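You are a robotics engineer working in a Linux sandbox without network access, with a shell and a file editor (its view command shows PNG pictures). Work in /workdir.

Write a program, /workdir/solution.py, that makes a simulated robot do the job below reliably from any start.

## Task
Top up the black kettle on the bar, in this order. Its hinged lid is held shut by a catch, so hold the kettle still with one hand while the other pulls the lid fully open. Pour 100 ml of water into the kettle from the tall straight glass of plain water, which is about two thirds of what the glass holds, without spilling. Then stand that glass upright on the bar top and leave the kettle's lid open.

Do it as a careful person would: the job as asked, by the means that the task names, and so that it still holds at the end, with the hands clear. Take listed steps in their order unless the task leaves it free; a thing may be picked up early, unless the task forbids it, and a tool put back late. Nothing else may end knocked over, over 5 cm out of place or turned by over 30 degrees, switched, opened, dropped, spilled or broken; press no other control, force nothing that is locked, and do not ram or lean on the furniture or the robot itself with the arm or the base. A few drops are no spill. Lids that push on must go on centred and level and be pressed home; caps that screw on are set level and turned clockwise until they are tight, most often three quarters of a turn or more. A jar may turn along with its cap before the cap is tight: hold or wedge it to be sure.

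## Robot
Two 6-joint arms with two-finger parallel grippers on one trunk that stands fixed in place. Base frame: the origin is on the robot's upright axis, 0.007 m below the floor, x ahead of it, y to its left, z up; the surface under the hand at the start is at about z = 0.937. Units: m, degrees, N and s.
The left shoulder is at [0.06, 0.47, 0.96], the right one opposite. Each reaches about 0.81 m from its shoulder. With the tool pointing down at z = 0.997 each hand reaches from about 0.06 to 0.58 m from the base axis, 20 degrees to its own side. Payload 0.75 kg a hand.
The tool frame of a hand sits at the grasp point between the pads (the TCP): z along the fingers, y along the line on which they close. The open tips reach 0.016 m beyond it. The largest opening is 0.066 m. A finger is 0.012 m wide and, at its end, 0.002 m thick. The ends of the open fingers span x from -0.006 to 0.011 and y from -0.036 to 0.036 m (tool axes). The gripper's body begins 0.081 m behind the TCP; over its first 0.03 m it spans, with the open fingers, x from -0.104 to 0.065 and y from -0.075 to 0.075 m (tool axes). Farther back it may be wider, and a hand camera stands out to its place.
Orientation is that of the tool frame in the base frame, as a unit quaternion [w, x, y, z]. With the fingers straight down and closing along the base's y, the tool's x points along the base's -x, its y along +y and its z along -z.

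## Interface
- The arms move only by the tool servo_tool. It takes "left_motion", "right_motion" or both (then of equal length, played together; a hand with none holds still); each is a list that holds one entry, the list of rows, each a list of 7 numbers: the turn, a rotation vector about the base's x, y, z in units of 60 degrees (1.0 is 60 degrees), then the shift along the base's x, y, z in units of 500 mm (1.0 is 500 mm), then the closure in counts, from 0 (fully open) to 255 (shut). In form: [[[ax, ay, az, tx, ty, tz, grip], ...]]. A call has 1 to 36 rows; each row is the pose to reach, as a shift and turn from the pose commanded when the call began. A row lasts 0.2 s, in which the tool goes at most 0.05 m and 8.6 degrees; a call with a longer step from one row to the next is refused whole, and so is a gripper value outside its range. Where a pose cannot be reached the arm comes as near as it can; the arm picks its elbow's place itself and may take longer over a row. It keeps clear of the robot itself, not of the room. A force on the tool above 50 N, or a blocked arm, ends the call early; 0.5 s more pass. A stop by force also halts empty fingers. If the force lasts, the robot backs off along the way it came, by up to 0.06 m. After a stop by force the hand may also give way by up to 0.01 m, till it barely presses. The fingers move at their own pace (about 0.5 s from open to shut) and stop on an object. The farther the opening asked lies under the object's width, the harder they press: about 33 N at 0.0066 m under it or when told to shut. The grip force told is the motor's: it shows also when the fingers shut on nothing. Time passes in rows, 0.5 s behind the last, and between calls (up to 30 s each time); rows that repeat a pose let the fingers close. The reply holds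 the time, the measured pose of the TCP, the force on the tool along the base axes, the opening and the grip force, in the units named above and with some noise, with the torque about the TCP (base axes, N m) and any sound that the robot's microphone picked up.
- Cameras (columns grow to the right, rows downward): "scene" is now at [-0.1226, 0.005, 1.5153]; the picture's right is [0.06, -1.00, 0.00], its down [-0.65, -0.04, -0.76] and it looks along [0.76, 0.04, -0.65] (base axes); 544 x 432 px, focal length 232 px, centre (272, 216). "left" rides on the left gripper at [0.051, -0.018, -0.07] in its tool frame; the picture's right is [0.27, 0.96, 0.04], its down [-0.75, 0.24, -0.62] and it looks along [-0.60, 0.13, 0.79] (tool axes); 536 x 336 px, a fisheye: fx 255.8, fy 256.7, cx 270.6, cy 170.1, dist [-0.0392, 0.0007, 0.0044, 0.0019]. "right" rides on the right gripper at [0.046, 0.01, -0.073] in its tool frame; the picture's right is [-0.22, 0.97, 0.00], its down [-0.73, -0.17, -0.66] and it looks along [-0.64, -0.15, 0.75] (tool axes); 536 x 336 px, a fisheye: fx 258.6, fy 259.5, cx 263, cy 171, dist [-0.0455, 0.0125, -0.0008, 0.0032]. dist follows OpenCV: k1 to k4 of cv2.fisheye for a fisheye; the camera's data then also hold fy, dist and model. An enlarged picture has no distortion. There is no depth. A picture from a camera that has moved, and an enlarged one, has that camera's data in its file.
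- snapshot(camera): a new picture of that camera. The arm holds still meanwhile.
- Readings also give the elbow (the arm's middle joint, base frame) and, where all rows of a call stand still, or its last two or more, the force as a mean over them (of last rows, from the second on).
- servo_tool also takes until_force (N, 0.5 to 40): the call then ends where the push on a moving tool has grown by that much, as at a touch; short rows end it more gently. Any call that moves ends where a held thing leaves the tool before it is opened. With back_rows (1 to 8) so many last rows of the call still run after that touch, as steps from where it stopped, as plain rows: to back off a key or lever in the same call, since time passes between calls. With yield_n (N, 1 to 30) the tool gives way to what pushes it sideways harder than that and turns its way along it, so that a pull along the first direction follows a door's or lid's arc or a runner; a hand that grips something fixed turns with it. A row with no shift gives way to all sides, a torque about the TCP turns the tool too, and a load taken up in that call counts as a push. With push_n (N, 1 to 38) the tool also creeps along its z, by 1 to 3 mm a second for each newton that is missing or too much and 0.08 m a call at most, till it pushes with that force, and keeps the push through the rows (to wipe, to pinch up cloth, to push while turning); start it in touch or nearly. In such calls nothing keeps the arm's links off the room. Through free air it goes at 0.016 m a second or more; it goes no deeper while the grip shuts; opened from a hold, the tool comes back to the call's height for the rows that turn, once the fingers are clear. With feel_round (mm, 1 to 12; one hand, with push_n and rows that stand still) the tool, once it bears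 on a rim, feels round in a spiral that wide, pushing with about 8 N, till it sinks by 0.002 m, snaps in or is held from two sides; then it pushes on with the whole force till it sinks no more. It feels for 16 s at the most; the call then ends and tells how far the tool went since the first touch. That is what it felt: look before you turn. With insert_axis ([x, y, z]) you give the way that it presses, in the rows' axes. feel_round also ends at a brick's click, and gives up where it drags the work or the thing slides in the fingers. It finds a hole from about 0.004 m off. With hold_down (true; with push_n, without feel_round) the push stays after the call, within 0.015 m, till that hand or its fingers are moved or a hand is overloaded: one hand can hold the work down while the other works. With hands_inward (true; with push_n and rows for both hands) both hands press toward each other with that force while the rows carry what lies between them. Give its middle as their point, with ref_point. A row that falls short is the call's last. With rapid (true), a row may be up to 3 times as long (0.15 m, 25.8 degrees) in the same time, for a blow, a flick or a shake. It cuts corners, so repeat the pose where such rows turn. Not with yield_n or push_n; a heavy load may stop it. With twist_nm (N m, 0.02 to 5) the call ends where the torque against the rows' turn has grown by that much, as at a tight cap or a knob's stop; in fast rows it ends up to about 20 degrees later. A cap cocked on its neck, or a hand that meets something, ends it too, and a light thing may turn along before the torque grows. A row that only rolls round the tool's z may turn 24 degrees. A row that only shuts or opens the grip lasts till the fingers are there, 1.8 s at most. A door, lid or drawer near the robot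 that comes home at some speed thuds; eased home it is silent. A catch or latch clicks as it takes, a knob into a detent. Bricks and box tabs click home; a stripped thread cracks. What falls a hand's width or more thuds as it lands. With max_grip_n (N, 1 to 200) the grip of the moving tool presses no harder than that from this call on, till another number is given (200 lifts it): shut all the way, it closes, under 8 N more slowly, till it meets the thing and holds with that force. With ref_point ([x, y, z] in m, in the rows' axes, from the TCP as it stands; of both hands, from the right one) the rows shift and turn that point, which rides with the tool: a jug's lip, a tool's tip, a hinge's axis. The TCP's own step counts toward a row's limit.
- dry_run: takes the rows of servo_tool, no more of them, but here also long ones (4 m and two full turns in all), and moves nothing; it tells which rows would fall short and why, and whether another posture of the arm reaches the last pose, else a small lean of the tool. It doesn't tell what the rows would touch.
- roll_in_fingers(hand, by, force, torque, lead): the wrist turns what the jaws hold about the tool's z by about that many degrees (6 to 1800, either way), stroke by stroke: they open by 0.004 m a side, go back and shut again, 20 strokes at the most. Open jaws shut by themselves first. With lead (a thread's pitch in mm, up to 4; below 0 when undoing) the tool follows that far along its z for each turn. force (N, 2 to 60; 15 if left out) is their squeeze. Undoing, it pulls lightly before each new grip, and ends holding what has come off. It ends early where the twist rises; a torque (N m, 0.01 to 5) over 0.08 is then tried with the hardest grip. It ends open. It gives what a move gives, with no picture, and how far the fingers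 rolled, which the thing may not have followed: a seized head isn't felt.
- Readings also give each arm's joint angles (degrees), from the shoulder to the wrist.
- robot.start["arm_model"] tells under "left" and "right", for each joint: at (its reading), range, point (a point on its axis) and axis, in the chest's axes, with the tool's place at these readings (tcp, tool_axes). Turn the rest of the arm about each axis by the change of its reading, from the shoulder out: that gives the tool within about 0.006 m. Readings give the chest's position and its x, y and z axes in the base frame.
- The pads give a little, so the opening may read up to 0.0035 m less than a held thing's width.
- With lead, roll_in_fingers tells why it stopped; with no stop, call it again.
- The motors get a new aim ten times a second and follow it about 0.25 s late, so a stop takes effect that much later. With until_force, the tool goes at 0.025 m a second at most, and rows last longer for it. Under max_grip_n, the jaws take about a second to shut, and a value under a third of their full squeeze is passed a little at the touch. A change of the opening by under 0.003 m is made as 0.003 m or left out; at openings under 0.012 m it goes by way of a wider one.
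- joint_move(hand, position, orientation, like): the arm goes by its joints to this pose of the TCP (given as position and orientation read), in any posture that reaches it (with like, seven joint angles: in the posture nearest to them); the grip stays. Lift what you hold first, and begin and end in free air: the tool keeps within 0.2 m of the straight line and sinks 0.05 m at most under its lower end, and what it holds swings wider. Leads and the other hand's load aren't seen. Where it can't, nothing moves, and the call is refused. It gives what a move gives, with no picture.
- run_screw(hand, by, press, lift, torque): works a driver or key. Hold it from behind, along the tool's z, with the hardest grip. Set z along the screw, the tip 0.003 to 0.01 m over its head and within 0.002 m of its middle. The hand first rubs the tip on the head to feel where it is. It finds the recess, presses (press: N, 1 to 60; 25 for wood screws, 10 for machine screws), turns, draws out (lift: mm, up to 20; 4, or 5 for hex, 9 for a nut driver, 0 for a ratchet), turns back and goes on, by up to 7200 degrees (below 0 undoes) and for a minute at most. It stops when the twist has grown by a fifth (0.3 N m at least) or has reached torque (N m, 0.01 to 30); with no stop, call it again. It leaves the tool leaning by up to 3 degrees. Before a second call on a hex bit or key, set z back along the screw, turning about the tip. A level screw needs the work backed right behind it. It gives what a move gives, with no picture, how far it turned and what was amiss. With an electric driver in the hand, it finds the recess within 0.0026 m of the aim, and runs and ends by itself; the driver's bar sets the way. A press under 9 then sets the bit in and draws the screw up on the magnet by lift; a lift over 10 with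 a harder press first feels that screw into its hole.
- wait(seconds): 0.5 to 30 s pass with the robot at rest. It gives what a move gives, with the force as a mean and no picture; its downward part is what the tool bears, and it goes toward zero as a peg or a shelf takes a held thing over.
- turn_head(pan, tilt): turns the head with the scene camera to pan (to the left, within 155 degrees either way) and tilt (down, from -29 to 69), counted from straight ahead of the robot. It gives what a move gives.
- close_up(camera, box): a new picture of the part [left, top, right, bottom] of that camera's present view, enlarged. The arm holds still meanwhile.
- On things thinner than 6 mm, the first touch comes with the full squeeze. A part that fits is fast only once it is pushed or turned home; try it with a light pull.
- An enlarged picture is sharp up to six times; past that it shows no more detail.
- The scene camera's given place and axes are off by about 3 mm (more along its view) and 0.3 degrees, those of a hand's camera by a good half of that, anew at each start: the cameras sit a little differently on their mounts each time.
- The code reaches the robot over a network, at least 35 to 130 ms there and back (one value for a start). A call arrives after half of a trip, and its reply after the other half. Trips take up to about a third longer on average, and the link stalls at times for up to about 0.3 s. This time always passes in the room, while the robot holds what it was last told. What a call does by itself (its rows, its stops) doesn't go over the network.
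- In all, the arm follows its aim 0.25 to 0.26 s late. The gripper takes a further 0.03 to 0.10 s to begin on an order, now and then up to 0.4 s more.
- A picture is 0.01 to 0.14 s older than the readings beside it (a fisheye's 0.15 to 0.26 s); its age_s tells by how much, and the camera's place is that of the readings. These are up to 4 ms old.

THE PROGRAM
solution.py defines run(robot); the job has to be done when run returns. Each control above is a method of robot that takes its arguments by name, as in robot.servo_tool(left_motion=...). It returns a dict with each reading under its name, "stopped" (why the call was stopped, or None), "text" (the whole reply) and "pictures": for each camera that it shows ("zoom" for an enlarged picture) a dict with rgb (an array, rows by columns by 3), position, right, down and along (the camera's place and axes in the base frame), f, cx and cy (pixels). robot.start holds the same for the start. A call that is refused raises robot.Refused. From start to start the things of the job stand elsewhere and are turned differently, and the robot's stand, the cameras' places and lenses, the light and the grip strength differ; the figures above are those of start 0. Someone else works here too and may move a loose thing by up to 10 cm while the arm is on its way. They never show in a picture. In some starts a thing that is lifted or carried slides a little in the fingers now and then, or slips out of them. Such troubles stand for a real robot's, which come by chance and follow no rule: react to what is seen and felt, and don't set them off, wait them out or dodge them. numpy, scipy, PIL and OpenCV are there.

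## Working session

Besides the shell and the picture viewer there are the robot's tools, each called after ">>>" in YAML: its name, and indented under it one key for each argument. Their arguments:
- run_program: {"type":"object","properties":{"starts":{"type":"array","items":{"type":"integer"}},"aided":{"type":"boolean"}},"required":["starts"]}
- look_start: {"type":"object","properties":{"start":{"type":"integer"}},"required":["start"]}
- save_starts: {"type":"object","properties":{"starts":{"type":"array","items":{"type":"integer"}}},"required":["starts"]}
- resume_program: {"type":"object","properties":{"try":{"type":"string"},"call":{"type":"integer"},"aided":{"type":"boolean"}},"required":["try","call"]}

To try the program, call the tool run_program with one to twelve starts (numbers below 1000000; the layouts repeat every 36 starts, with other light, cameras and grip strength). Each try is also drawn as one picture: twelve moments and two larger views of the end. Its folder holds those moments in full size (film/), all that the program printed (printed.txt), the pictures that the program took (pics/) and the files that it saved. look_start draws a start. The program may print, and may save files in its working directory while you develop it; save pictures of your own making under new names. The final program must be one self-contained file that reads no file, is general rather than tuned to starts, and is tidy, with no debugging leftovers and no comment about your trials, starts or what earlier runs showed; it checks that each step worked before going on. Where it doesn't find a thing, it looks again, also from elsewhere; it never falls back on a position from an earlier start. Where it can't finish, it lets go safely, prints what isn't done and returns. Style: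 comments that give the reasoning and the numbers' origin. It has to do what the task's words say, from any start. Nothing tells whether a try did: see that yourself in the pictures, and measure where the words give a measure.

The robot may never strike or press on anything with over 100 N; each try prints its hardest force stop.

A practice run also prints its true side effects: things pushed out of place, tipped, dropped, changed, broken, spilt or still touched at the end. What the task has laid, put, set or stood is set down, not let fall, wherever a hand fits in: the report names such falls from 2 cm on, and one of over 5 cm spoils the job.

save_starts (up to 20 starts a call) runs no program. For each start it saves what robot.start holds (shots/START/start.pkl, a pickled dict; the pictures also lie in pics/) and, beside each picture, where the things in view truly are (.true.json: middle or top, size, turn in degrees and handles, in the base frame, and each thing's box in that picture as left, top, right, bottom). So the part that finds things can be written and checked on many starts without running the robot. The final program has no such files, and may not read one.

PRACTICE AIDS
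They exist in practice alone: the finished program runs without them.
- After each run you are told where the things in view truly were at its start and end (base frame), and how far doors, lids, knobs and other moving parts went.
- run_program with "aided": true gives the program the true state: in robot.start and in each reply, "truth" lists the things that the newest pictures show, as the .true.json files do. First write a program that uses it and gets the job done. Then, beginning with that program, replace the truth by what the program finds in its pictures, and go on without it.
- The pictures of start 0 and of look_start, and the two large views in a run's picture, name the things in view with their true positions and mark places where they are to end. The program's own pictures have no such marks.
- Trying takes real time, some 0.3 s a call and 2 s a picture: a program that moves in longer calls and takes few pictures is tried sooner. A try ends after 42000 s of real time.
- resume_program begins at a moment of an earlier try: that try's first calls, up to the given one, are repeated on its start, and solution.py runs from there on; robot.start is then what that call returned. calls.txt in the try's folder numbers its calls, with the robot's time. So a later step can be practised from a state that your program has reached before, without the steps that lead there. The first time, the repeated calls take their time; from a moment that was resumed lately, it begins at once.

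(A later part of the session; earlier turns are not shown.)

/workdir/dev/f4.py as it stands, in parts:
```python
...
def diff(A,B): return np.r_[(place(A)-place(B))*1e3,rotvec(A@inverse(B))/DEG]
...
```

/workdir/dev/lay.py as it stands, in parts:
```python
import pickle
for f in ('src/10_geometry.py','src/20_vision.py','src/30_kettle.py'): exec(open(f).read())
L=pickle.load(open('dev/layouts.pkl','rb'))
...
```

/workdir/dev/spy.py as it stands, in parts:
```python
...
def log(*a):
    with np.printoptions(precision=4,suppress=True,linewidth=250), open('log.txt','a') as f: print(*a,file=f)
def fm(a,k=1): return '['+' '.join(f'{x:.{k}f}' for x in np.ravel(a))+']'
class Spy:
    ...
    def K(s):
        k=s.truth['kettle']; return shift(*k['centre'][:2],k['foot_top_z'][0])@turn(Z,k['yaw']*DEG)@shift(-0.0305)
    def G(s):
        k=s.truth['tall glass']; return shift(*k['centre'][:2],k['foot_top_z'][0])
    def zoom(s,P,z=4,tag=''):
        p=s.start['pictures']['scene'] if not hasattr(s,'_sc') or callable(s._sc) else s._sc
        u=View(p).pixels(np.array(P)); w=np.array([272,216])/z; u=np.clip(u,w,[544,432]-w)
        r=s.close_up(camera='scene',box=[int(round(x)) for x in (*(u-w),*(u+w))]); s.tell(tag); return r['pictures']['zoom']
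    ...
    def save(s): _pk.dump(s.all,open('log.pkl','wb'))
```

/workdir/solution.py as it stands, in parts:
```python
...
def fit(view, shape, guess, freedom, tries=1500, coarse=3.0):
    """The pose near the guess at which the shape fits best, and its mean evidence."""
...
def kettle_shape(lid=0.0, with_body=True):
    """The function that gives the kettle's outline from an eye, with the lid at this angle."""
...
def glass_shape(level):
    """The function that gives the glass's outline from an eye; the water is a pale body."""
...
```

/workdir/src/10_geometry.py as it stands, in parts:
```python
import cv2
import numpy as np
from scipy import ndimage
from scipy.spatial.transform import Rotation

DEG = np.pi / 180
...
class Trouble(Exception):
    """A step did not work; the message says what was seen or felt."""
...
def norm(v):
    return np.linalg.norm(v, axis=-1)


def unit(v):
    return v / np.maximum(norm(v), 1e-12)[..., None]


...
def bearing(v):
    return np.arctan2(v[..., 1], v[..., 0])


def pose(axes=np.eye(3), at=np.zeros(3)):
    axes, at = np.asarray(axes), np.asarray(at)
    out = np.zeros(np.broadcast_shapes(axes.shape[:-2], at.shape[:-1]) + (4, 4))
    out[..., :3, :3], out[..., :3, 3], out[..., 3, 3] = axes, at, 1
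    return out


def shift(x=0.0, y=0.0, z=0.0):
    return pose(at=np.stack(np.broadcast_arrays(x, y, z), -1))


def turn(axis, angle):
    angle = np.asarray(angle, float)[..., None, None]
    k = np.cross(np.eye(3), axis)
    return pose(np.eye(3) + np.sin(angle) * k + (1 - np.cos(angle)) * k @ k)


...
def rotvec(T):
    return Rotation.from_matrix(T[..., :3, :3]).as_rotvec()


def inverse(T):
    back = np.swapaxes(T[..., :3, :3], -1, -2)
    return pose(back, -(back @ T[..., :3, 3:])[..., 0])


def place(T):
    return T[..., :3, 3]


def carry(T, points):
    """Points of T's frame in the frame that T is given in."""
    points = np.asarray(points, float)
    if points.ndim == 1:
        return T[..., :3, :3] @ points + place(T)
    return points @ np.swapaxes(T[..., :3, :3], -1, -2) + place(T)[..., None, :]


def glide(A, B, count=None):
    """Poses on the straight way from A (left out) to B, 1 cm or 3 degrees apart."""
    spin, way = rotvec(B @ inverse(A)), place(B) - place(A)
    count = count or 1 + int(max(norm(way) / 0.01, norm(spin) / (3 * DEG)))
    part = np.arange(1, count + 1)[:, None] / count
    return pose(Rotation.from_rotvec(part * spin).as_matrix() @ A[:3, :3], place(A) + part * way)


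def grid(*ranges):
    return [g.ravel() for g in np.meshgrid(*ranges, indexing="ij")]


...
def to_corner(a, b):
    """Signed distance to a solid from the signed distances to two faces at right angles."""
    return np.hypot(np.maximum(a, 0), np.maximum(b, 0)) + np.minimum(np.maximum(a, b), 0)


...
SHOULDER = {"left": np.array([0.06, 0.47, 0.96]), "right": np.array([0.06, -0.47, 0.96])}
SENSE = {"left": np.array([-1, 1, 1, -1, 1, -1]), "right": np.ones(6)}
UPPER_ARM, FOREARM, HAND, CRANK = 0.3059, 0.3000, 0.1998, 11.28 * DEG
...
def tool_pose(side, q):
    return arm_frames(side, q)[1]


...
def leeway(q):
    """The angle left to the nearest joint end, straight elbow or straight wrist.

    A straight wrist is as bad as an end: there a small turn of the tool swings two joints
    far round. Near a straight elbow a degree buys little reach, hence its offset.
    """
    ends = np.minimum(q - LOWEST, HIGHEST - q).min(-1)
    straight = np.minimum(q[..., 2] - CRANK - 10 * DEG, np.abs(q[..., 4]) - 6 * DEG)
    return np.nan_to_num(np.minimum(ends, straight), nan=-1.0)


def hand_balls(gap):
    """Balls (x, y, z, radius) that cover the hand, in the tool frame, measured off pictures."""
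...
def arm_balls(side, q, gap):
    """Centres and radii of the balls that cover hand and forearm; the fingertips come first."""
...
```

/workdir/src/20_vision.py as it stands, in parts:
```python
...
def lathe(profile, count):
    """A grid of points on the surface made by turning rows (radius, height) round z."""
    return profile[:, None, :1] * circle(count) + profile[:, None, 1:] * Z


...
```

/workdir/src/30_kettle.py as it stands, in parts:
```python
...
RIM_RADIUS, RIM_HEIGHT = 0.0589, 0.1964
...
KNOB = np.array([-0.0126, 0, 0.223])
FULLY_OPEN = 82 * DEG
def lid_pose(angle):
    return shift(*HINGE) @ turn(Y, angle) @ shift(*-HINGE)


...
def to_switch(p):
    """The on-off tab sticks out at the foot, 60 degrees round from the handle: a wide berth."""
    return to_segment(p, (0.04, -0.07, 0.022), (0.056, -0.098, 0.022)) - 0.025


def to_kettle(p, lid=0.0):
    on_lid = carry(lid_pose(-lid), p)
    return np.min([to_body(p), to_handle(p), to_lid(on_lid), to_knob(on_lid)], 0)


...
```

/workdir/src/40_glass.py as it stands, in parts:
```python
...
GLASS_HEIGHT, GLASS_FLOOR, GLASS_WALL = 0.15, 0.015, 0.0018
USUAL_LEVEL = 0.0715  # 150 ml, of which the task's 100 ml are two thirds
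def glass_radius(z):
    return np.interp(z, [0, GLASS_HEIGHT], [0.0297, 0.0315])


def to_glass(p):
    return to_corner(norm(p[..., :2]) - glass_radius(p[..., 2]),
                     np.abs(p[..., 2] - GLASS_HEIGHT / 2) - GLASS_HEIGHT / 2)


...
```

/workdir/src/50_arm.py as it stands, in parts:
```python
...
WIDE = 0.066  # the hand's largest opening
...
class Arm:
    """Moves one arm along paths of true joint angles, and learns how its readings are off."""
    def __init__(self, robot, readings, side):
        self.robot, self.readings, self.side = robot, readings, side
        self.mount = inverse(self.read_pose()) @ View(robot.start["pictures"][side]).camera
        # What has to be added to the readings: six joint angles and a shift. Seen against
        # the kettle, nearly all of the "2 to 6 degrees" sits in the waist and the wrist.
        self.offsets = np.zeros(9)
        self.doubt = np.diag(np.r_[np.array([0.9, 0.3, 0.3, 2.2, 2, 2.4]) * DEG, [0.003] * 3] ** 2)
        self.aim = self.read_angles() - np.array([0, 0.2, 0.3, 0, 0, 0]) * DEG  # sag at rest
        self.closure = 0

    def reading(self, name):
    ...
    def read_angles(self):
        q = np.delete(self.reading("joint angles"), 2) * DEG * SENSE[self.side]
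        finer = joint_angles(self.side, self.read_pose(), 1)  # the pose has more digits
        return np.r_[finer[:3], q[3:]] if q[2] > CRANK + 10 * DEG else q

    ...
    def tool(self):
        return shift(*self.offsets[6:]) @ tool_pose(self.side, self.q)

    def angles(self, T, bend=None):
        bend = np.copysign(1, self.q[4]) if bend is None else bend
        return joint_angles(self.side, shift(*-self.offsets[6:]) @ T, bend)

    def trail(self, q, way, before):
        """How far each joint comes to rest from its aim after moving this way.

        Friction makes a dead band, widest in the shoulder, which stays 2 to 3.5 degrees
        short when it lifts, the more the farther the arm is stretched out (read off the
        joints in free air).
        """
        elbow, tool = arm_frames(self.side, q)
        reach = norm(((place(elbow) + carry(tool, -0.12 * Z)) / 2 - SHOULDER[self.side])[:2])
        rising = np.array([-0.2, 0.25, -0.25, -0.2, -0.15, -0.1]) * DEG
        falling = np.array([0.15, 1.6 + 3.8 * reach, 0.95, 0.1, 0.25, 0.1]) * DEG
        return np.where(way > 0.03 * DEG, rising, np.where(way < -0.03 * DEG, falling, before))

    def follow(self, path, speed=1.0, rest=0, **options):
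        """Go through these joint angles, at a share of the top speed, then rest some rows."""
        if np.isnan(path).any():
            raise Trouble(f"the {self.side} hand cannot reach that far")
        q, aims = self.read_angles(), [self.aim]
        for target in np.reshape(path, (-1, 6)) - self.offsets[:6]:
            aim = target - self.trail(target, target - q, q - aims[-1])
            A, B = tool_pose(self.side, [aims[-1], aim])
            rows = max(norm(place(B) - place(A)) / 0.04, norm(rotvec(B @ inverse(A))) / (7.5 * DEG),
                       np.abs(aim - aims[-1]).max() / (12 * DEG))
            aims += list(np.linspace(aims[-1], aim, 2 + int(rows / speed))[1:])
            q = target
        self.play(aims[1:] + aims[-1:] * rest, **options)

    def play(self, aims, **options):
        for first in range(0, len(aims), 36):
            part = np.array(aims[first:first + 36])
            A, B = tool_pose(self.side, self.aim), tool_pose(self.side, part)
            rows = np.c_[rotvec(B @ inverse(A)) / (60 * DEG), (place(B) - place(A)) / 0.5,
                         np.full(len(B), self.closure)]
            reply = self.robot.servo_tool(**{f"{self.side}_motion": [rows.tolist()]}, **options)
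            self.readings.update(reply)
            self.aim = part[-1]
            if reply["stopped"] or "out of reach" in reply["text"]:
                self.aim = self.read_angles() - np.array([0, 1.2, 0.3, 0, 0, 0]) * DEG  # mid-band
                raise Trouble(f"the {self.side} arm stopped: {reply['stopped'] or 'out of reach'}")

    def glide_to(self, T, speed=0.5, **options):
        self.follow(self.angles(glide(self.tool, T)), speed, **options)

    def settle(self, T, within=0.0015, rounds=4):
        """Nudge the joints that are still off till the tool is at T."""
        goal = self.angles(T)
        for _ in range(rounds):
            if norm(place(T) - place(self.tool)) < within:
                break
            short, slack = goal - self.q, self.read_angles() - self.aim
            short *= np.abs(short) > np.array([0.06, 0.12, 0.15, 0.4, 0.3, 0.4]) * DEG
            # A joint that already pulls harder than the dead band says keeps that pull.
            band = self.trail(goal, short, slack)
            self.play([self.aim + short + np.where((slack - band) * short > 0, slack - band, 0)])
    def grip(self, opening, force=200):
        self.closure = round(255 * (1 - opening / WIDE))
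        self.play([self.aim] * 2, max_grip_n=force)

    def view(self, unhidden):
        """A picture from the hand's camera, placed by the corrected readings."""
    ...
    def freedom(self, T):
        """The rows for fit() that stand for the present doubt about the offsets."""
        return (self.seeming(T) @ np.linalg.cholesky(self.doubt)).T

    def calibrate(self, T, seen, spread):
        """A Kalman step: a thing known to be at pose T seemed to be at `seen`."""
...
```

```bash
cd /workdir && python3 - <<'E'
s=open('src/10_geometry.py').read()
s=s.replace("import cv2\n","from collections import namedtuple\nfrom itertools import islice\n\nimport cv2\n").replace("from scipy.spatial","from scipy.sparse.csgraph import dijkstra\nfrom scipy.spatial")
s=s.replace("q[..., 2] - CRANK - 10 * DEG, np.abs(q[..., 4]) - 6 * DEG","q[..., 2] - CRANK - 15 * DEG, np.abs(q[..., 4]) - 8 * DEG")
open('src/10_geometry.py','w').write(s)
s=open('src/50_arm.py').read()
a=s.index("    def follow("); b=s.index("    def glide_to")
s=s[:a]+'''    def follow(self, path, speed=1.0, rest=0, **options):
        """Go through these joint angles, at a share of the top speed, then rest some rows."""
        path = np.reshape(path, (-1, 6))
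        if np.isnan(path).any():
            raise Trouble(f"the {self.side} hand cannot reach that far")
        q, aims = self.read_angles(), [self.aim]
        for target in path[path[:, 4] != 0] - self.offsets[:6]:
            aim = target - self.trail(target, target - q, q - aims[-1])
            if aim[4] * aims[-1][4] < 0:
                self.play(aims[1:])
                self.jump(aim)
                aims = [self.aim]
            A, B = tool_pose(self.side, [aims[-1], aim])
            rows = max(norm(place(B) - place(A)) / 0.04, norm(rotvec(B @ inverse(A))) / (7.5 * DEG),
                       np.abs(aim - aims[-1]).max() / (12 * DEG))
            aims += list(np.linspace(aims[-1], aim, 2 + int(rows / speed))[1:])
            q = target
        self.play(aims[1:] + aims[-1:] * rest, **options)

    def play(self, aims, **options):
        for first in range(0, len(aims), 36):
            part = np.array(aims[first:first + 36])
            A, B = tool_pose(self.side, self.aim), tool_pose(self.side, part)
            rows = np.c_[rotvec(B @ inverse(A)) / (60 * DEG), (place(B) - place(A)) / 0.5,
                         np.full(len(B), self.closure)]
            motion = {f"{self.side}_motion": [rows.tolist()]}
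            self.take_in(self.robot.servo_tool(**motion, **options), part[-1])

    def jump(self, aim):
        """A short move by the joints. Unlike rows it can pass through a straight wrist, and it
        is absolute, so the aim is known again after it. If it is refused, rows have to do."""
        T = tool_pose(self.side, aim)
        try:
            reply = self.robot.joint_move(
                hand=self.side, position=place(T).tolist(),
                orientation=np.roll(Rotation.from_matrix(T[:3, :3]).as_quat(), 1).tolist(),
                like=np.insert(aim * SENSE[self.side] / DEG, 2, 0).tolist())
        except self.robot.Refused:
            return
        self.aim_known = True
        self.take_in(reply, aim)

    def take_in(self, reply, aim):
        self.readings.update(reply)
        self.aim = aim
        if reply["stopped"] or "out of reach" in reply["text"]:
            self.aim = self.read_angles() - np.array([0, 1.2, 0.3, 0, 0, 0]) * DEG  # mid-band
            self.aim_known = False
            raise Trouble(f"the {self.side} arm stopped: {reply['stopped'] or 'out of reach'}")

'''+s[b:]
s=s.replace("        self.closure = 0\n","        self.aim_known, self.closure, self.home = True, 0, self.q\n")
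open('src/50_arm.py','w').write(s)
E
cat > src/60_room.py <<'E'
# ---------------------------------------------------------------- the room, and ways through it
BAR_HALF = np.array([0.3725, 0.605])  # half the bar top's depth and width


class Room:
    """What is known to stand where. The bar's frame lies in the middle of its top."""

    def __init__(self):
        self.bar = self.kettle = self.glass = None
        self.lid, self.level = 0.0, USUAL_LEVEL

    def to_fixtures(self, points):
        """The distance to the bar top and to the zones where the bar's other things are kept."""
        x, y, z = np.moveaxis(carry(inverse(self.bar), points), -1, 0)
        glasses = to_corner(0.08 - x, z - 0.16)
        if self.glass is not None:  # the water glass may stand in that zone, with room round it
            glasses = np.maximum(glasses, 0.085 - norm((points - place(self.glass))[..., :2]))
        flasks = np.maximum(to_corner(0.02 - x, y + 0.32), z - 0.25)
        return np.min([z, glasses, flasks, 0.25 - x, to_corner(0.13 - x, 0.45 - y),
                       to_corner(-0.13 - x, y + 0.56)], 0)

    def distance(self, points, things=("kettle", "glass")):
        distance = self.to_fixtures(points)
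        if "kettle" in things and self.kettle is not None:
            p = carry(inverse(self.kettle), points)
            distance = np.min([distance, to_kettle(p, self.lid), to_switch(p)], 0)
        if "glass" in things and self.glass is not None:
            distance = np.minimum(distance, to_glass(carry(inverse(self.glass), points)))
        return distance

    def clearance(self, balls, things=("kettle", "glass")):
        return (self.distance(balls[0], things) - balls[1]).min(-1)

    def but(self, **changes):
        other = Room()
        vars(other).update(vars(self), **changes)
        return other


def apart(moving, still):
    """The least distance between two sets of balls."""
    return (norm(moving[0][..., None, :] - still[0]) - still[1] - moving[1][:, None]).min((-1, -2))


def glass_balls(T):
    """Balls that cover the glass at pose T: a row along it, and its two edges."""
    edges = lathe(np.array([(0.027, 0.003), (0.029, GLASS_HEIGHT - 0.003)]), 12).reshape(-1, 3)
    row = np.linspace(0.02, GLASS_HEIGHT - 0.02, 8)[:, None] * Z
    return carry(T, np.r_[row, edges]), np.r_[np.full(8, 0.032), np.full(len(edges), 0.004)]


def joint_line(a, b):
    """Joint angles from a (left out) to b. The wrist goes through straight on its own."""
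    if a[4] * b[4] < 0:
        flip = np.tile(a + (b - a) * a[4] / (a[4] - b[4]), (3, 1))
        flip[:, 4] = np.sign([a[4], 0, b[4]]) * 12 * DEG
        return np.r_[joint_line(a, flip[0]), flip[1:], joint_line(flip[2], b)]
    return np.linspace(a, b, 2 + int(sweep(b - a) / 0.02))[1:]


def sweep(change):
    """About how far a change of joint angles moves the hand: each joint's lever (m)."""
    return norm(change * [0.6, 0.6, 0.45, 0.15, 0.2, 0.1])


def route(arm, goal, clearance):
    """Joint angles on a free way to the goal: the shortest over a web of random poses.

    It keeps 3.5 cm clear, which covers a hand that is off by 6 degrees; near its ends it is
    content with what there is.
    """
    ends, rng, count = np.array([arm.q, goal]), np.random.default_rng(0), 240
    tools, at_ends = tool_pose(arm.side, ends), clearance(ends)

    def free(q):
        wanted = np.minimum(0.035, (at_ends - 0.004 + 0.1 * sweep(q[:, None] - ends)).min(1))
        return clearance(q) > wanted

    poses = turn(Z, rng.normal(0, 0.6, count)) @ tools[rng.integers(2, size=count)]
    poses[:, :3, 3] = (rng.dirichlet([0.5, 0.5], count) @ place(tools)
                       + rng.normal([-0.03, 0, 0.08], 0.08, (count, 3)))
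    nodes = np.r_[arm.angles(poses[::2], np.sign(ends[0, 4])), arm.angles(poses[1::2], np.sign(goal[4]))]
    nodes = nodes[leeway(nodes) > 4 * DEG]
    nodes = np.r_[ends, nodes[free(nodes)]]
    lengths, legs = sweep(nodes[:, None] - nodes) + 0.05, {}
    for _ in range(1500):
        chain, previous = [1], dijkstra(lengths, indices=0, return_predecessors=True)[1]
        if previous[1] < 0:
            break
        while chain[0]:
            chain.insert(0, previous[chain[0]])
        for a, b in zip(chain, chain[1:]):
            if (a, b) not in legs:
                legs[a, b] = joint_line(nodes[a], nodes[b])
                if not free(legs[a, b]).all():
                    lengths[a, b] = np.inf
                    break
        else:
            return np.concatenate([legs[pair] for pair in zip(chain, chain[1:])])
    raise Trouble(f"the {arm.side} arm has no free way")


E
cat > src/70_plans.py <<'E'
# ---------------------------------------------------------------- grasps and plans
# The shoulders stand 0.94 m apart, so the kettle is near the end of one arm's reach and no
# single grasp suits every turn of it. Each step has a family of grasps with a cost each, and
# takes the best one that an arm can carry through.
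STAND_OFF = 0.13  # from here the hand's camera sees the whole thing
AJAR = 0.046  # the opening for handle and knob: 12 mm to spare on either side
OVERPULL = FULLY_OPEN + 6 * DEG  # the soft arm trails by 2 to 4 degrees; 12 more tip the kettle
OFF_KNOB = shift(-0.02, 0, -0.03), shift(-0.03, 0, -0.08)  # backward, and away from the lid
Way = namedtuple("Way", "merit arm bend index q")


def aimed(at, heading, pitch):
    """The tool at a point, fingers closing level; the pads' middle is 2 mm off the TCP."""
    return pose(at=at) @ turn(Z, heading * DEG) @ turn(Y, (90 + pitch) * DEG) @ shift(-0.002)


def coming_in(grasps):
    return grasps[..., None, :, :] @ shift(z=np.linspace(-STAND_OFF, 0, 4))


def fitting_kettle(grasps, costs):
    """Those grasps at which the open hand stays 4 mm off the kettle and 12 mm over the bar."""
    balls = hand_balls(AJAR)
    p = carry(coming_in(grasps), balls[:, :3])
    room = (np.min([to_kettle(p), to_switch(p), p[..., 2] - 0.008], 0) - balls[:, 3]).min((1, 2))
    return grasps[room > 0.004], (costs + 50 * np.maximum(0, 0.009 - room))[room > 0.004]


def handle_grasps():
    """Best is the upright bar, from behind and deep in the fingers, where they are wide. The
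    top bar, taken from the side, is a poorer hold, but nearer when the handle points away."""
    height, heading, pitch, depth = grid([0.095, 0.125], np.arange(70, 291, 10), [0, 12, 24, 36], [0.004, 0.02])
    upright = aimed(np.c_[0.132 - 0.064 * height, 0 * height, height], heading, pitch) @ shift(z=depth)
    costs = 0.25 * ((heading - 180) / 90) ** 2 + np.abs(pitch - 12) / 150 + 0.25 * (depth < 0.01)
    heading, pitch, flip = grid(np.r_[50:131:10, 230:311:10], [0, 12, 24, 36], [1, -1])
    along = aimed(np.zeros(3), heading, pitch)[:, :3, 2]
    closing = unit(np.cross(X, along)) * flip[:, None]
    top = pose(np.stack([np.cross(closing, along), closing, along], -1), (0.091, 0, 0.18)) @ shift(-0.002)
    return fitting_kettle(np.r_[upright, top], np.r_[costs, np.full(len(top), 0.9)])


def knob_grasps():
    heading, pitch = grid(np.arange(0, 360, 10), [16, 22, 30, 40, 55])
    return fitting_kettle(aimed(KNOB, heading, pitch) @ shift(z=-0.002), np.abs(pitch - 22) / 100)


HANDLE_GRASPS, HANDLE_COSTS = handle_grasps()
KNOB_GRASPS, KNOB_COSTS = knob_grasps()


def ways(arms, poses, costs):
    """The rows of tool poses that an arm can go through without a jump, the best first."""
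    found = []
    for arm in arms:
        for bend in (1, -1):
            q = arm.angles(poses, bend)
            spare = leeway(q).min(1)
            merit = np.minimum(spare / (16 * DEG), 1) - costs
            smooth = np.abs(np.diff(q, axis=1)).max((1, 2)) < 50 * DEG
            found += [Way(merit[i], arm, bend, i, q[i]) for i in np.flatnonzero(smooth & (spare > 6 * DEG))]
    return sorted(found, key=lambda way: -way.merit)


def kettle_ways(room, arms, poses, costs, count):
    """The best ways through poses in the kettle's frame that keep clear of all else."""
    return list(islice((way for way in ways(arms, room.kettle @ poses, costs)
                        if room.clearance(arm_balls(way.arm.side, way.q, WIDE), ["glass"]) > 0.012), count))


def plan_opening(room, arms):
    """The ways of the hand that holds the handle and of the one that swings the knob over."""
    knobs = lid_pose(np.linspace(room.lid, OVERPULL, 7)) @ KNOB_GRASPS[:, None]
    knobs = np.concatenate([coming_in(knobs[:, 0]), knobs[:, 1:], knobs[:, -1:] @ OFF_KNOB], 1)
    pairs = []
    for holder, opener in (arms, arms[::-1]):
        pulls = kettle_ways(room, [opener], knobs, KNOB_COSTS, 20)
        holds = kettle_ways(room, [holder], coming_in(HANDLE_GRASPS), HANDLE_COSTS, 30) if pulls else []
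        pairs += [(hold, pull) for hold in holds for pull in pulls if hold.merit > 0.15]
    for hold, pull in sorted(pairs, key=lambda pair: -pair[0].merit - pair[1].merit):
        if apart(arm_balls(pull.arm.side, pull.q, AJAR), arm_balls(hold.arm.side, hold.q[-1], 0.02)).min() > 0.02:
            return hold, pull
    return None


E
cat > dev/sim.py <<'E'
import pickle,glob,time,sys
for f in sorted(glob.glob('src/*.py')): exec(open(f).read())
L=pickle.load(open('dev/layouts.pkl','rb'))
class FR: start=pickle.load(open('shots/0/start.pkl','rb'))
arms=[Arm(FR,dict(FR.start),s) for s in ('left','right')]
def mkroom(s):
    r=Room(); B,r.kettle,r.glass=L[s]; r.bar=shift(.011)@B; r.bar[2,3]=r.kettle[2,3]; return r
def desc(G):
    return f"({bearing(G[:3,2])/DEG%360:.0f},{-np.arcsin(G[2,2])/DEG:.0f},z{G[2,3]:.2f})"
E
cat > dev/p1.py <<'E'
exec(open('dev/sim.py').read())
print(len(HANDLE_GRASPS),len(KNOB_GRASPS),sorted({desc(g) for g in HANDLE_GRASPS[HANDLE_COSTS>.89]}))
print(sorted({round(bearing(g[:3,2])/DEG%360) for g in HANDLE_GRASPS[HANDLE_GRASPS[:,2,3]<.15]}), [desc(g) for g in KNOB_GRASPS if g[2,2]>-.3][:40])
for s in L:
    r=mkroom(s); t=time.time(); p=plan_opening(r,arms)
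    h=kettle_ways(r,arms,coming_in(HANDLE_GRASPS),HANDLE_COSTS,1)
    print(s,round(bearing(r.kettle[:3,0])/DEG),round(norm((place(r.kettle)-SHOULDER['left'])[:2]),2),p and (p[0].arm.side,desc(HANDLE_GRASPS[p[0].index]),round(p[0].merit,2),desc(KNOB_GRASPS[p[1].index]),round(p[1].merit,2)),'' if p else [(w.arm.side,desc(HANDLE_GRASPS[w.index]),round(w.merit,2)) for w in h],round(time.time()-t,2))
E
python3 dev/p1.py | sed 's/np.float64//g'
```

```text
380 130 ['(100,-0,z0.18)', '(100,12,z0.18)', '(100,24,z0.18)', '(100,36,z0.18)', '(110,-0,z0.18)', '(110,12,z0.18)', '(110,24,z0.18)', '(110,36,z0.18)', '(120,12,z0.18)', '(120,24,z0.18)', '(120,36,z0.18)', '(130,12,z0.18)', '(130,24,z0.18)', '(130,36,z0.18)', '(230,12,z0.18)', '(230,24,z0.18)', '(230,36,z0.18)', '(240,12,z0.18)', '(240,24,z0.18)', '(240,36,z0.18)', '(250,-0,z0.18)', '(250,12,z0.18)', '(250,24,z0.18)', '(250,36,z0.18)', '(260,-0,z0.18)', '(260,12,z0.18)', '(260,24,z0.18)', '(260,36,z0.18)', '(270,-0,z0.18)', '(270,12,z0.18)', '(270,24,z0.18)', '(270,36,z0.18)', '(280,12,z0.18)', '(280,24,z0.18)', '(280,36,z0.18)', '(80,12,z0.18)', '(80,24,z0.18)', '(80,36,z0.18)', '(90,-0,z0.18)', '(90,12,z0.18)', '(90,24,z0.18)', '(90,36,z0.18)']
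[80, 90, 100, 110, 120, 130, 140, 150, 160, 170, 180, 190, 200, 210, 220, 230, 240, 250, 260, 270, 280] ['(0,16,z0.23)', '(10,16,z0.23)', '(20,16,z0.23)', '(30,16,z0.23)', '(40,16,z0.23)', '(50,16,z0.23)', '(60,16,z0.23)', '(70,16,z0.23)', '(80,16,z0.23)', '(90,16,z0.23)', '(100,16,z0.23)', '(110,16,z0.23)', '(120,16,z0.23)', '(130,16,z0.23)', '(140,16,z0.23)', '(150,16,z0.23)', '(210,16,z0.23)', '(220,16,z0.23)', '(230,16,z0.23)', '(240,16,z0.23)', '(250,16,z0.23)', '(260,16,z0.23)', '(270,16,z0.23)', '(280,16,z0.23)', '(290,16,z0.23)', '(300,16,z0.23)', '(310,16,z0.23)', '(320,16,z0.23)', '(330,16,z0.23)', '(340,16,z0.23)', '(350,16,z0.23)']Traceback (most recent call last):
  File "/workdir/dev/p1.py", line 5, in <module>
    r=mkroom(s); t=time.time(); p=plan_opening(r,arms)
                                  ~~~~~~~~~~~~^^^^^^^^
  File "<string>", line 76, in plan_opening
  File "<string>", line 66, in kettle_ways
  File "<string>", line 67, in <genexpr>
ValueError: The truth value of an array with more than one element is ambiguous. Use a.any() or a.all()
```

```bash
cd /workdir && sed -i 's/\["glass"\]) > 0.012), count))/["glass"]).min() > 0.012), count))/' src/70_plans.py && sed -i '2,3d' dev/p1.py && python3 dev/p1.py | sed 's/np.float64//g'
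```

```text
0 180 0.47 ('left', '(150,12,z0.09)', (0.97), '(230,22,z0.23)', (0.93))  0.08
1 72 0.76 None [('left', '(280,12,z0.13)', (0.3))] 0.07
2 -1 0.79 None [('right', '(80,12,z0.13)', (0.3))] 0.01
3 -152 0.64 ('right', '(190,12,z0.09)', (1.0), '(120,22,z0.23)', (0.92))  0.11
4 29 0.57 None [('left', '(240,12,z0.09)', (0.89))] 0.02
5 20 0.81 None [] 0.01
6 -3 0.72 None [('right', '(90,12,z0.12)', (0.73))] 0.01
7 94 0.71 ('left', '(180,12,z0.09)', (1.0), '(250,22,z0.23)', (0.91))  0.04
8 -109 0.65 None [('right', '(180,12,z0.09)', (1.0))] 0.07
9 -130 0.86 None [('right', '(180,12,z0.09)', (1.0))] 0.02
10 -70 0.69 None [('right', '(180,12,z0.09)', (1.0))] 0.02
11 -115 0.63 ('left', '(90,-0,z0.10)', (0.42), '(200,30,z0.23)', (0.31))  0.45
12 -96 0.79 None [('right', '(180,12,z0.09)', (1.0))] 0.02
13 -69 0.74 None [('right', '(150,12,z0.09)', (0.97))] 0.02
14 105 0.73 ('left', '(180,12,z0.09)', (1.0), '(250,22,z0.23)', (0.91))  0.06
15 136 0.69 ('left', '(180,12,z0.09)', (1.0), '(250,22,z0.23)', (0.91))  0.12
16 -18 0.64 None [('right', '(100,12,z0.09)', (0.8))] 0.02
17 -16 0.63 None [('right', '(90,12,z0.12)', (0.73))] 0.01
18 -77 0.8 None [('right', '(150,12,z0.09)', (0.97))] 0.03
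19 -94 0.57 None [('right', '(180,12,z0.09)', (1.0))] 0.39
20 40 0.62 None [('left', '(260,12,z0.12)', (0.8))] 0.04
21 -106 0.59 ('left', '(90,-0,z0.10)', (0.42), '(200,30,z0.23)', (0.67))  0.34
22 93 1.12 None [('right', '(200,12,z0.09)', (0.99))] 0.02
23 -163 0.67 ('left', '(160,12,z0.09)', (0.99), '(240,22,z0.23)', (0.92))  0.11
24 174 0.68 ('left', '(180,12,z0.09)', (1.0), '(280,16,z0.23)', (0.88))  0.05
25 -148 0.73 ('right', '(180,12,z0.09)', (1.0), '(100,16,z0.23)', (0.37))  0.04
26 -45 0.61 None [('right', '(120,12,z0.09)', (0.89))] 0.02
27 -65 0.63 None [('right', '(160,12,z0.09)', (0.99))] 0.02
28 -72 0.66 None [('right', '(160,12,z0.09)', (0.99))] 0.02
29 133 0.68 ('left', '(180,12,z0.09)', (1.0), '(250,22,z0.23)', (0.91))  0.11
30 33 0.63 None [('left', '(250,24,z0.18)', (0.1))] 0.06
31 -22 0.63 None [('right', '(100,12,z0.09)', (0.8))] 0.03
32 -10 0.65 None [('right', '(90,-0,z0.13)', (0.61))] 0.01
33 -76 0.56 None [('right', '(170,12,z0.09)', (1.0))] 0.02
34 57 0.64 None [('left', '(200,12,z0.12)', (0.99))] 0.02
35 -113 0.64 None [('right', '(180,12,z0.09)', (1.0))] 0.12
```

```bash
cd /workdir && cat >> src/70_plans.py <<'E'
def glass_grasp(heading, pitch):
    """Half way up, and deep in the fingers, where they are wide and the glass cannot swing."""
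    return aimed(0.076 * Z, heading, pitch) @ shift(z=0.022)


def plan_pick(room, arms, pitch):
    """The way of the hand that takes the glass at this pitch, with its grasp."""
    grasps = room.glass @ glass_grasp(np.arange(0, 360, 5), pitch)
    poses = np.concatenate([coming_in(grasps), (shift(z=0.05) @ grasps)[:, None]], 1)
    balls = hand_balls(WIDE)
    spare = room.clearance((carry(poses, balls[:, :3]), balls[:, 3]), ["kettle"]).min(1)
    for way in ways(arms, poses, 0.0):
        if (spare[way.index] > 0.012
                and room.clearance(arm_balls(way.arm.side, way.q, WIDE), ["kettle"]).min() > 0.012):
            return way, grasps[way.index]
    return None


def tipped(heading, spin, gap, tilt):
    """The pouring glass in the kettle's frame. It swings round the near rim, `gap` away from it,
    with its lip 55 mm farther on: at the tilts that pour, just short of the kettle's middle."""
    return (turn(Z, heading) @ shift(-RIM_RADIUS, 0, RIM_HEIGHT) @ turn(Y, tilt)
            @ shift(-gap - glass_radius(GLASS_HEIGHT), 0, 0.055 - GLASS_HEIGHT) @ turn(Z, spin))


def plan_pour(room, arm, load):
    """The way of tipping a glass that sits at `load` in the tool, with tipped()'s numbers."""
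    heading, across, gap = grid(np.arange(0, 360, 10) * DEG, np.r_[-120:-59:15, 60:121:15] * DEG,
                                [0.022, 0.032, 0.042])
    styles = np.c_[heading, across - bearing(load[2, :3]), gap]
    glass = room.kettle @ tipped(*styles.T[..., None], np.linspace(20, 86, 5) * DEG)
    for way in ways([arm], glass @ inverse(load), 15 * gap + 0.3 * np.abs(np.cos(across))):
        if min(room.clearance(balls, ["kettle"]).min()
               for balls in (arm_balls(arm.side, way.q, 0.056), glass_balls(glass[way.index]))) > 0.014:
            return way, styles[way.index]
    return None


def plan_filling(room, arms):
    """The best way to take the glass such that it can also be poured."""
    for pitch in (18, 26, 12, 36):
        for arm in arms:
            pick = plan_pick(room, [arm], pitch)
            pour = pick and plan_pour(room, arm, inverse(pick[1]) @ room.glass)
            if pour:
                return *pick, pour[0]
    return None


def slide_path(room, goal):
    """Poses of the kettle from where it stands to the goal. Pushed sideways at its handle, it
    turns about a point 4 cm beyond its axis, so that is the point which goes straight."""
    A, B = room.kettle @ shift(-0.04), goal @ shift(-0.04)
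    count = 1 + int(max(norm(place(B) - place(A)) / 0.04, norm(rotvec(B @ inverse(A))) / (14 * DEG)))
    return np.r_[[A], glide(A, B, count)] @ shift(0.04)


def has_room(room, kettles):
    """Whether kettles at these poses stand well on the bar and clear of the other things."""
    def spare(poses):
        spots = carry(poses, [(0, 0, 0.145), (0.12, 0, 0.145), (0.05, -0.09, 0.145)])
        edge = BAR_HALF - np.abs(carry(inverse(room.bar), place(poses))[..., :2]) - 0.08
        return np.concatenate([room.distance(spots, ["glass"]) - [0.08, 0.02, 0.025], edge], -1)
    return np.all(spare(kettles) > np.minimum(0.035, spare(room.kettle) - 0.008), -1)


def plan_slide(room, arms, goal):
    """The way of the hand that slides the kettle toward the goal, as far as one hold goes."""
    path = slide_path(room, goal)
    for count in range(len(path), 1, -1):
        moves = inverse(room.kettle) @ path[:count]
        poses = np.concatenate([coming_in(HANDLE_GRASPS)[:, :-1], moves @ HANDLE_GRASPS[:, None],
                                moves[-1] @ coming_in(HANDLE_GRASPS)[:, 2:0:-1]], 1)
        for way in kettle_ways(room, arms, poses, HANDLE_COSTS, 1):
            return way, path[:count]
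    return None


def plan_stage(room, arms, suits):
    """The nearest pose for the kettle at which suits(room) holds."""
    ahead, aside, angle = grid(np.arange(-0.48, 0.49, 0.04), np.arange(-0.48, 0.49, 0.04),
                               np.arange(-120, 121, 15) * DEG)
    goals = room.kettle @ shift(ahead - 0.04, aside) @ turn(Z, angle) @ shift(0.04)
    skid = np.abs(aside * np.cos(angle / 2) - ahead * np.sin(angle / 2))
    costs = np.hypot(ahead, aside) + skid + 0.1 * np.abs(angle)
    reach = np.max([norm((place(goals) - at)[:, :2]) for at in SHOULDER.values()], 0)
    likely = np.flatnonzero((reach < 0.76) & has_room(room, goals))
    for goal in goals[likely[np.argsort(costs[likely])]]:
        if (has_room(room, slide_path(room, goal)).all() and suits(room.but(kettle=goal))
                and plan_slide(room, arms, goal)):
            return goal
    raise Trouble("there is no place for the kettle where both hands can work on it")


E
cat > dev/p2.py <<'E'
exec(open('dev/sim.py').read())
def suits(r):
    global n; n+=1
    if n>400: raise Trouble('many')
    p=plan_opening(r,arms); return p and min(p[0].merit,p[1].merit)>.7 and plan_filling(r,arms)
for s in L:
    r=mkroom(s); t=time.time(); n=0; f=plan_filling(r,arms)
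    try:
        g=r.kettle if suits(r) else plan_stage(r,arms,suits); r2=r.but(kettle=g); p=plan_opening(r2,arms); sl=plan_slide(r,arms,g); f2=plan_filling(r2,arms); st=plan_pour(r2,f2[0].arm,inverse(f2[1])@r.glass)[1]
        D=inverse(r.kettle)@g
        print(s,round(bearing(r.kettle[:3,0])/DEG),'fill',bool(f),'D',np.round(place(D)[:2],2),round(bearing(D[:3,0])/DEG),sl[0].arm.side[0],desc(HANDLE_GRASPS[sl[0].index]),len(sl[1]),len(slide_path(r,g)),'|',p[0].arm.side[0],desc(HANDLE_GRASPS[p[0].index]),desc(KNOB_GRASPS[p[1].index]),'|',f2[0].arm.side[0],desc(f2[1]),round(f2[0].merit,2),round(f2[2].merit,2),round((st[0]+bearing(g[:3,0]))/DEG%360),st[2],n,round(time.time()-t,1))
    except Trouble as e: print(s,e,bool(f),[bool(plan_pick(r,arms,p)) for p in (12,18,26)])
E
python3 dev/p2.py
```

```text
0 180 fill True D [0. 0.] 0 l (180,12,z0.09) 2 2 | l (150,12,z0.09) (230,22,z0.23) | l (260,18,z1.01) 1.0 0.29 260 0.042 1 1.3
1 72 fill False D [0.03 0.06] 30 l (280,12,z0.13) 4 4 | l (180,12,z0.09) (250,16,z0.23) | l (270,12,z1.00) 1.0 -0.12 32 0.042 19 2.8
2 -1 fill False D [-0.02  0.17] -120 r (80,-0,z0.13) 9 10 | r (180,12,z0.09) (100,16,z0.23) | l (345,18,z1.01) 0.66 0.29 259 0.042 147 4.4
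3 -152 fill True D [0. 0.] 0 r (180,12,z0.09) 2 2 | r (190,12,z0.09) (120,22,z0.23) | l (5,18,z1.00) 1.0 0.29 218 0.042 1 0.8
4 29 fill True D [-0.01  0.04] 105 l (240,12,z0.09) 9 9 | l (170,12,z0.09) (260,16,z0.23) | l (305,18,z1.00) 1.0 0.29 194 0.042 142 2.9
5 there is no place for the kettle where both hands can work on it True [True, True, True]
6 -3 fill False D [-0.01  0.04] 105 r (80,-0,z0.13) 2 9 | l (180,12,z0.09) (260,16,z0.23) | l (270,18,z1.00) 1.0 -0.26 22 0.042 61 1.4
7 94 fill False D [ 0.04 -0.  ] 0 l (180,12,z0.09) 2 2 | l (180,12,z0.09) (260,16,z0.23) | l (250,18,z1.01) 1.0 -0.02 14 0.042 4 1.5
8 -109 fill True D [-0.04 -0.01] -15 r (180,12,z0.09) 3 3 | r (180,12,z0.09) (110,22,z0.23) | l (265,18,z1.01) 1.0 0.29 256 0.042 8 1.2
9 -130 fill False D [-0.04 -0.17] -15 r (180,12,z0.09) 6 6 | r (180,12,z0.09) (110,22,z0.23) | l (345,12,z1.01) 0.42 -0.18 225 0.042 68 5.7
10 -70 fill True D [-0.09  0.01] -45 r (180,12,z0.09) 5 5 | r (180,12,z0.09) (110,16,z0.23) | l (5,18,z1.00) 1.0 0.29 255 0.042 71 2.6
11 -115 fill True D [-0.   -0.01] -15 r (180,12,z0.09) 3 3 | r (190,12,z0.09) (120,22,z0.23) | l (0,18,z1.00) 1.0 0.29 260 0.042 4 1.7
12 -96 fill True D [-0.04 -0.08] -90 r (170,12,z0.09) 8 8 | l (180,12,z0.09) (280,16,z0.23) | l (270,12,z1.00) 1.0 -0.3 234 0.042 30 3.2
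13 -69 fill True D [-0.03 -0.04] -75 r (150,12,z0.09) 7 7 | r (180,12,z0.12) (110,16,z0.23) | r (25,18,z1.00) 1.0 0.29 286 0.042 29 1.8
14 105 fill False D [0.04 0.04] 0 l (180,12,z0.09) 3 3 | l (170,12,z0.09) (240,22,z0.23) | l (275,18,z1.01) 1.0 -0.22 25 0.042 14 2.9
15 136 fill True D [0. 0.] 0 l (180,12,z0.09) 2 2 | l (180,12,z0.09) (250,22,z0.23) | l (0,12,z1.00) 1.0 0.02 26 0.042 1 1.7
16 -18 fill True D [-0.01  0.04] -105 r (110,-0,z0.10) 9 9 | r (190,12,z0.09) (120,22,z0.23) | l (315,18,z1.01) 0.56 0.29 267 0.042 169 3.3
17 -16 fill True D [-0.05 -0.04] -105 r (90,36,z0.12) 9 9 | r (180,12,z0.09) (110,16,z0.23) | l (0,18,z1.01) 1.0 0.29 249 0.042 87 2.0
18 -77 fill False D [-0.14  0.01] -60 r (130,12,z0.09) 6 6 | r (180,12,z0.09) (110,22,z0.23) | l (5,18,z1.00) 1.0 0.2 233 0.042 80 3.0
19 -94 fill True D [-0.   -0.01] -15 r (180,12,z0.09) 3 3 | r (180,12,z0.09) (90,16,z0.23) | l (0,18,z0.99) 1.0 0.29 261 0.042 4 1.8
20 40 fill True D [-0.03 -0.  ] 75 l (250,36,z0.11) 7 7 | l (170,12,z0.09) (240,22,z0.23) | l (0,18,z1.00) 1.0 0.29 355 0.042 106 2.8
21 -106 fill True D [-0.   -0.01] -15 r (180,12,z0.09) 3 3 | r (190,12,z0.09) (120,22,z0.23) | l (0,18,z1.01) 1.0 0.29 259 0.042 4 1.6
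22 93 fill True D [0.36 0.09] 15 r (220,12,z0.09) 11 11 | l (170,12,z0.09) (240,22,z0.23) | r (30,18,z1.00) 0.71 0.29 348 0.042 2 1.4
23 -163 fill True D [0. 0.] 0 r (180,12,z0.09) 2 2 | l (160,12,z0.09) (240,22,z0.23) | l (350,18,z1.00) 1.0 0.29 227 0.042 1 0.7
24 174 fill False D [ 0.04 -0.  ] 0 l (180,12,z0.09) 2 2 | l (180,12,z0.09) (290,16,z0.23) | r (80,18,z1.01) 1.0 0.29 294 0.042 5 1.3
25 -148 fill True D [-0.   -0.04] 0 r (180,12,z0.09) 3 3 | r (180,12,z0.09) (110,22,z0.23) | l (0,12,z1.00) 1.0 0.06 232 0.042 15 2.7
26 -45 fill True D [-0.03 -0.04] -75 r (120,12,z0.09) 7 7 | r (190,12,z0.09) (120,22,z0.23) | l (15,18,z1.00) 1.0 0.29 260 0.042 47 2.0
27 -65 fill True D [-0.02 -0.03] -60 r (160,12,z0.09) 6 6 | r (190,12,z0.09) (120,22,z0.23) | l (0,18,z0.99) 1.0 0.29 265 0.042 23 1.7
28 -72 fill True D [-0.05  0.01] -45 r (160,12,z0.09) 5 5 | r (180,12,z0.09) (90,16,z0.23) | l (5,18,z0.99) 1.0 0.29 263 0.042 42 2.0
29 133 fill True D [0. 0.] 0 l (180,12,z0.09) 2 2 | l (180,12,z0.09) (250,22,z0.23) | l (0,18,z1.01) 1.0 -0.22 223 0.042 1 0.9
30 33 fill True D [-0.04  0.04] 90 l (260,36,z0.18) 8 8 | l (180,12,z0.09) (260,16,z0.23) | l (0,18,z1.01) 1.0 0.29 3 0.042 68 1.9
31 -22 fill True D [-0.01  0.02] 30 r (90,12,z0.12) 4 4 | r (90,12,z0.12) (250,16,z0.23) | l (0,18,z1.01) 1.0 0.29 28 0.042 6 0.9
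32 -10 fill True D [-0.02 -0.03] -120 r (90,12,z0.09) 9 10 | r (180,12,z0.09) (100,16,z0.23) | l (0,18,z0.99) 1.0 0.28 250 0.042 224 3.8
33 -76 fill True D [-0.03  0.04] 75 r (100,12,z0.09) 7 7 | r (100,12,z0.09) (260,16,z0.23) | l (260,18,z0.99) 1.0 0.29 59 0.042 28 2.0
34 57 fill True D [-0.01 -0.01] 45 l (210,12,z0.09) 5 5 | l (180,12,z0.09) (260,16,z0.23) | l (5,18,z0.99) 1.0 0.29 212 0.042 46 1.9
35 -113 fill True D [-0.   -0.01] -15 r (180,12,z0.09) 3 3 | r (190,12,z0.09) (90,16,z0.23) | l (0,18,z0.99) 1.0 0.29 252 0.042 4 1.0
```

```bash
cd /workdir && python3 - <<'E'
s=open('src/50_arm.py').read()
s=s.replace("        self.aim_known, self.closure, self.home = True, 0, self.q\n","        self.aim_known, self.closure, self.home = True, 0, self.q\n        self.load = None  # the glass's pose in the tool frame while it is held\n        self.way_out = []  # tool poses that lead from a grasp back to free air\n")
s=s.replace("    def trail(self","""    def balls(self, q):
        centres, radii = arm_balls(self.side, q, self.gap)
        if self.load is not None:
            more = glass_balls(tool_pose(self.side, q) @ self.load)
            centres, radii = np.concatenate([centres, more[0]], -2), np.r_[radii, more[1]]
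        return centres + self.offsets[6:], radii

    def trail(self""")
open('src/50_arm.py','w').write(s)
E
cat > dev/job0.py <<'E'
PICS=[]
class Job:
    def __init__(self, robot):
        self.robot, self.room, readings = robot, Room(), dict(robot.start)
        self.arms = [Arm(robot, readings, side) for side in SHOULDER]
    def keep(self,tag,p,**k): PICS.append(dict(tag=tag,pic=p,truth=dict(self.robot.truth),tools=[a.tool for a in self.arms],balls=[a.balls(a.q) for a in self.arms],**k))
    def survey(self,tag=''):
        s,r=self.robot,self.room
        self.keep('kettle',s.zoom(carry(s.K(),[.03,0,.15]),3,tag)); r.kettle=s.K(); r.lid=s.truth['kettle lid']['now']*DEG
        r.glass=s.G()
    def travel(self, arm, goal):
        other, = (a for a in self.arms if a is not arm)
        still = other.balls(other.q)
        def clearance(q):
            balls = arm.balls(q)
            spare = np.minimum(self.room.clearance(balls, ["kettle"] + ["glass"] * (arm.load is None)), apart(balls, still))
            if arm.load is None: return spare
            return np.where((tool_pose(arm.side, q) @ arm.load)[:, 2, 2] > np.cos(35 * DEG), spare, -1)
        if not arm.aim_known: arm.jump(arm.aim)
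        arm.follow(route(arm, goal, clearance), 1.0 if arm.load is None else 0.5)
    def sight(self,a,thing):
        r=self.room; K=getattr(r,thing); v=a.view(lambda p,e:True); a.doubt[6:,6:]+=np.eye(3)*.003**2
        T,m=fit(v,kettle_shape(r.lid) if thing=='kettle' else glass_shape(r.level),K,a.freedom(K)); c=shift(0.03,0,.17) if thing=='kettle' else shift(z=.06)
        self.keep('h'+thing,v.picture,side=a.side,gap=a.gap,guess=K,freedom=a.freedom(K),T=T,m=m)
        a.calibrate(K@c,T@c,np.r_[[.001]*3,.5*DEG,.5*DEG,1*DEG] if thing=='kettle' else np.r_[[.001]*3,1*DEG,1*DEG,1e3]); log('look',a.side,thing,round(m,2),fm(place(inverse(K@c)@T@c)*1e3),fm(a.offsets[:6]/DEG),fm(a.offsets[6:]*1e3))
    def take(self,way,thing,grasp,near,opening):
        arm=way.arm; out=grasp@shift(z=-STAND_OFF)
        self.travel(arm,arm.angles(out,way.bend)); self.sight(arm,thing)
        arm.glide_to(grasp@shift(z=-near)); self.sight(arm,thing)
        arm.grip(opening); arm.settle(grasp@shift(z=.01-near)); arm.glide_to(grasp,.3); arm.settle(grasp); arm.grip(0); log('gap',arm.gap)
    def leave(self,arm,opening,steps=(shift(z=-.09),)):
        arm.grip(opening); T=arm.tool
        for step in steps: arm.glide_to(T@step,.3)
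        arm.grip(WIDE)
    def slide(self,goal):
        r=self.room; way,path=plan_slide(r,self.arms,goal); H=HANDLE_GRASPS[way.index]; arm=way.arm; K=r.kettle
        self.take(way,'kettle',K@H,.07,AJAR); self.survey('held')
        fine=np.concatenate([glide(a,b) for a,b in zip(path,path[1:])])
        arm.follow(arm.angles(fine@H),.3); arm.settle(fine[-1]@H); self.survey('slid'); self.leave(arm,AJAR); self.survey('left')
        f=lambda D:fm(np.r_[place(D)[:2]*1e3,bearing(D[:3,0])/DEG],0); print('slide',desc(H),f(inverse(K)@path[-1]),'err',f(inverse(path[-1])@r.kettle))
    def open(self,hold,pull):
        r=self.room; K=r.kettle; N=KNOB_GRASPS[pull.index]
        self.travel(pull.arm,pull.arm.home)
        self.take(hold,'kettle',K@HANDLE_GRASPS[hold.index],.07,AJAR); self.survey('held'); K=r.kettle
        self.take(pull,'kettle',K@lid_pose(r.lid)@N,.055,AJAR); a0=r.lid/DEG; o=[]
        for a in (5,10,16,30,60,88):
            pull.arm.follow(pull.arm.angles(K@lid_pose(np.linspace(a0,a,2+int(a-a0)//3)[1:]*DEG)@N),.3); a0=a; self.survey(f'lid{a}'); o.append((round(r.lid/DEG),self.robot.truth['kettle']['tilt']))
        self.leave(pull.arm,.04,OFF_KNOB); self.leave(hold.arm,AJAR); self.travel(pull.arm,pull.arm.home); self.travel(hold.arm,hold.arm.home); self.survey('opened'); print(o,r.lid/DEG)
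    def fill(self,way,grasp,pour):
        r,arm,s=self.room,way.arm,self.robot
        def tg(t):
            G=arm.tool@inverse(grasp)@r.glass; self.keep(t,s.zoom(carry(G,[0,0,.075]),4,t),G=G); log('  exp',fm(carry(G,.075*Z),3),round(np.arccos(min(1,G[2,2]))/DEG,1)); self.keep(t+'h',arm.view(lambda p,e:True).picture,G=G)
        self.take(way,'glass',grasp,.08,WIDE); tg('gripped'); arm.load=inverse(grasp)@r.glass
        arm.glide_to(shift(z=.05)@grasp,.3); tg('lifted')
        pour,style=plan_pour(r,arm,arm.load); at=lambda t:r.kettle@tipped(*style,np.array(t)*DEG)@inverse(arm.load)
        self.travel(arm,pour.q[0]); tg('t20'); t0=20
        for t in (55,68,72,76,20):
            arm.follow(arm.angles(at(np.linspace(t0,t,2+abs(t-t0)//2)[1:])),.4); arm.settle(at(t),.003); t0=t; s.wait(seconds=2); tg(f't{t}')
        self.travel(arm,arm.angles(shift(z=.05)@grasp,way.bend)); tg('over'); arm.glide_to(grasp,.2); tg('down'); arm.load=None; self.leave(arm,WIDE); self.travel(arm,arm.home); self.keep('end',s.zoom(carry(r.glass,.075*Z),6,'end'),G=r.glass)
def desc(G):
    return f"({bearing(G[:3,2])/DEG%360:.0f},{-np.arcsin(G[2,2])/DEG:.0f},z{G[2,3]:.2f})"
def main(s):
    j=Job(s); r=j.room; b=s.truth['bar top']; r.bar=shift(*b['top'])@turn(Z,(b['yaw']+90)*DEG); j.survey(); home=r.kettle
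    def suits(r):
        p=plan_opening(r,j.arms); return p and min(p[0].merit,p[1].merit)>.7 and plan_filling(r,j.arms)
    for i in range(3):
        if plan_opening(r,j.arms) and plan_filling(r,j.arms) and (i or suits(r)): break
        j.slide(plan_stage(r,j.arms,suits))
    j.open(*plan_opening(r,j.arms)); j.fill(*plan_filling(r,j.arms))
    if i: j.slide(home)
def run(robot):
    s=Spy(robot)
    try: main(s)
    except Trouble as e: print('TROUBLE',e)
    finally: s.save(); _pk.dump(PICS,open('pics.pkl','wb'))
E
cat src/*.py dev/spy.py dev/job0.py > solution.py; grep -L '"bar top"' shots/*/pics/000_scene.true.json | cut -d/ -f2 | tr '\n' ' '
```

```text
0 14 2 20 21 23 24 25 27 4 
```

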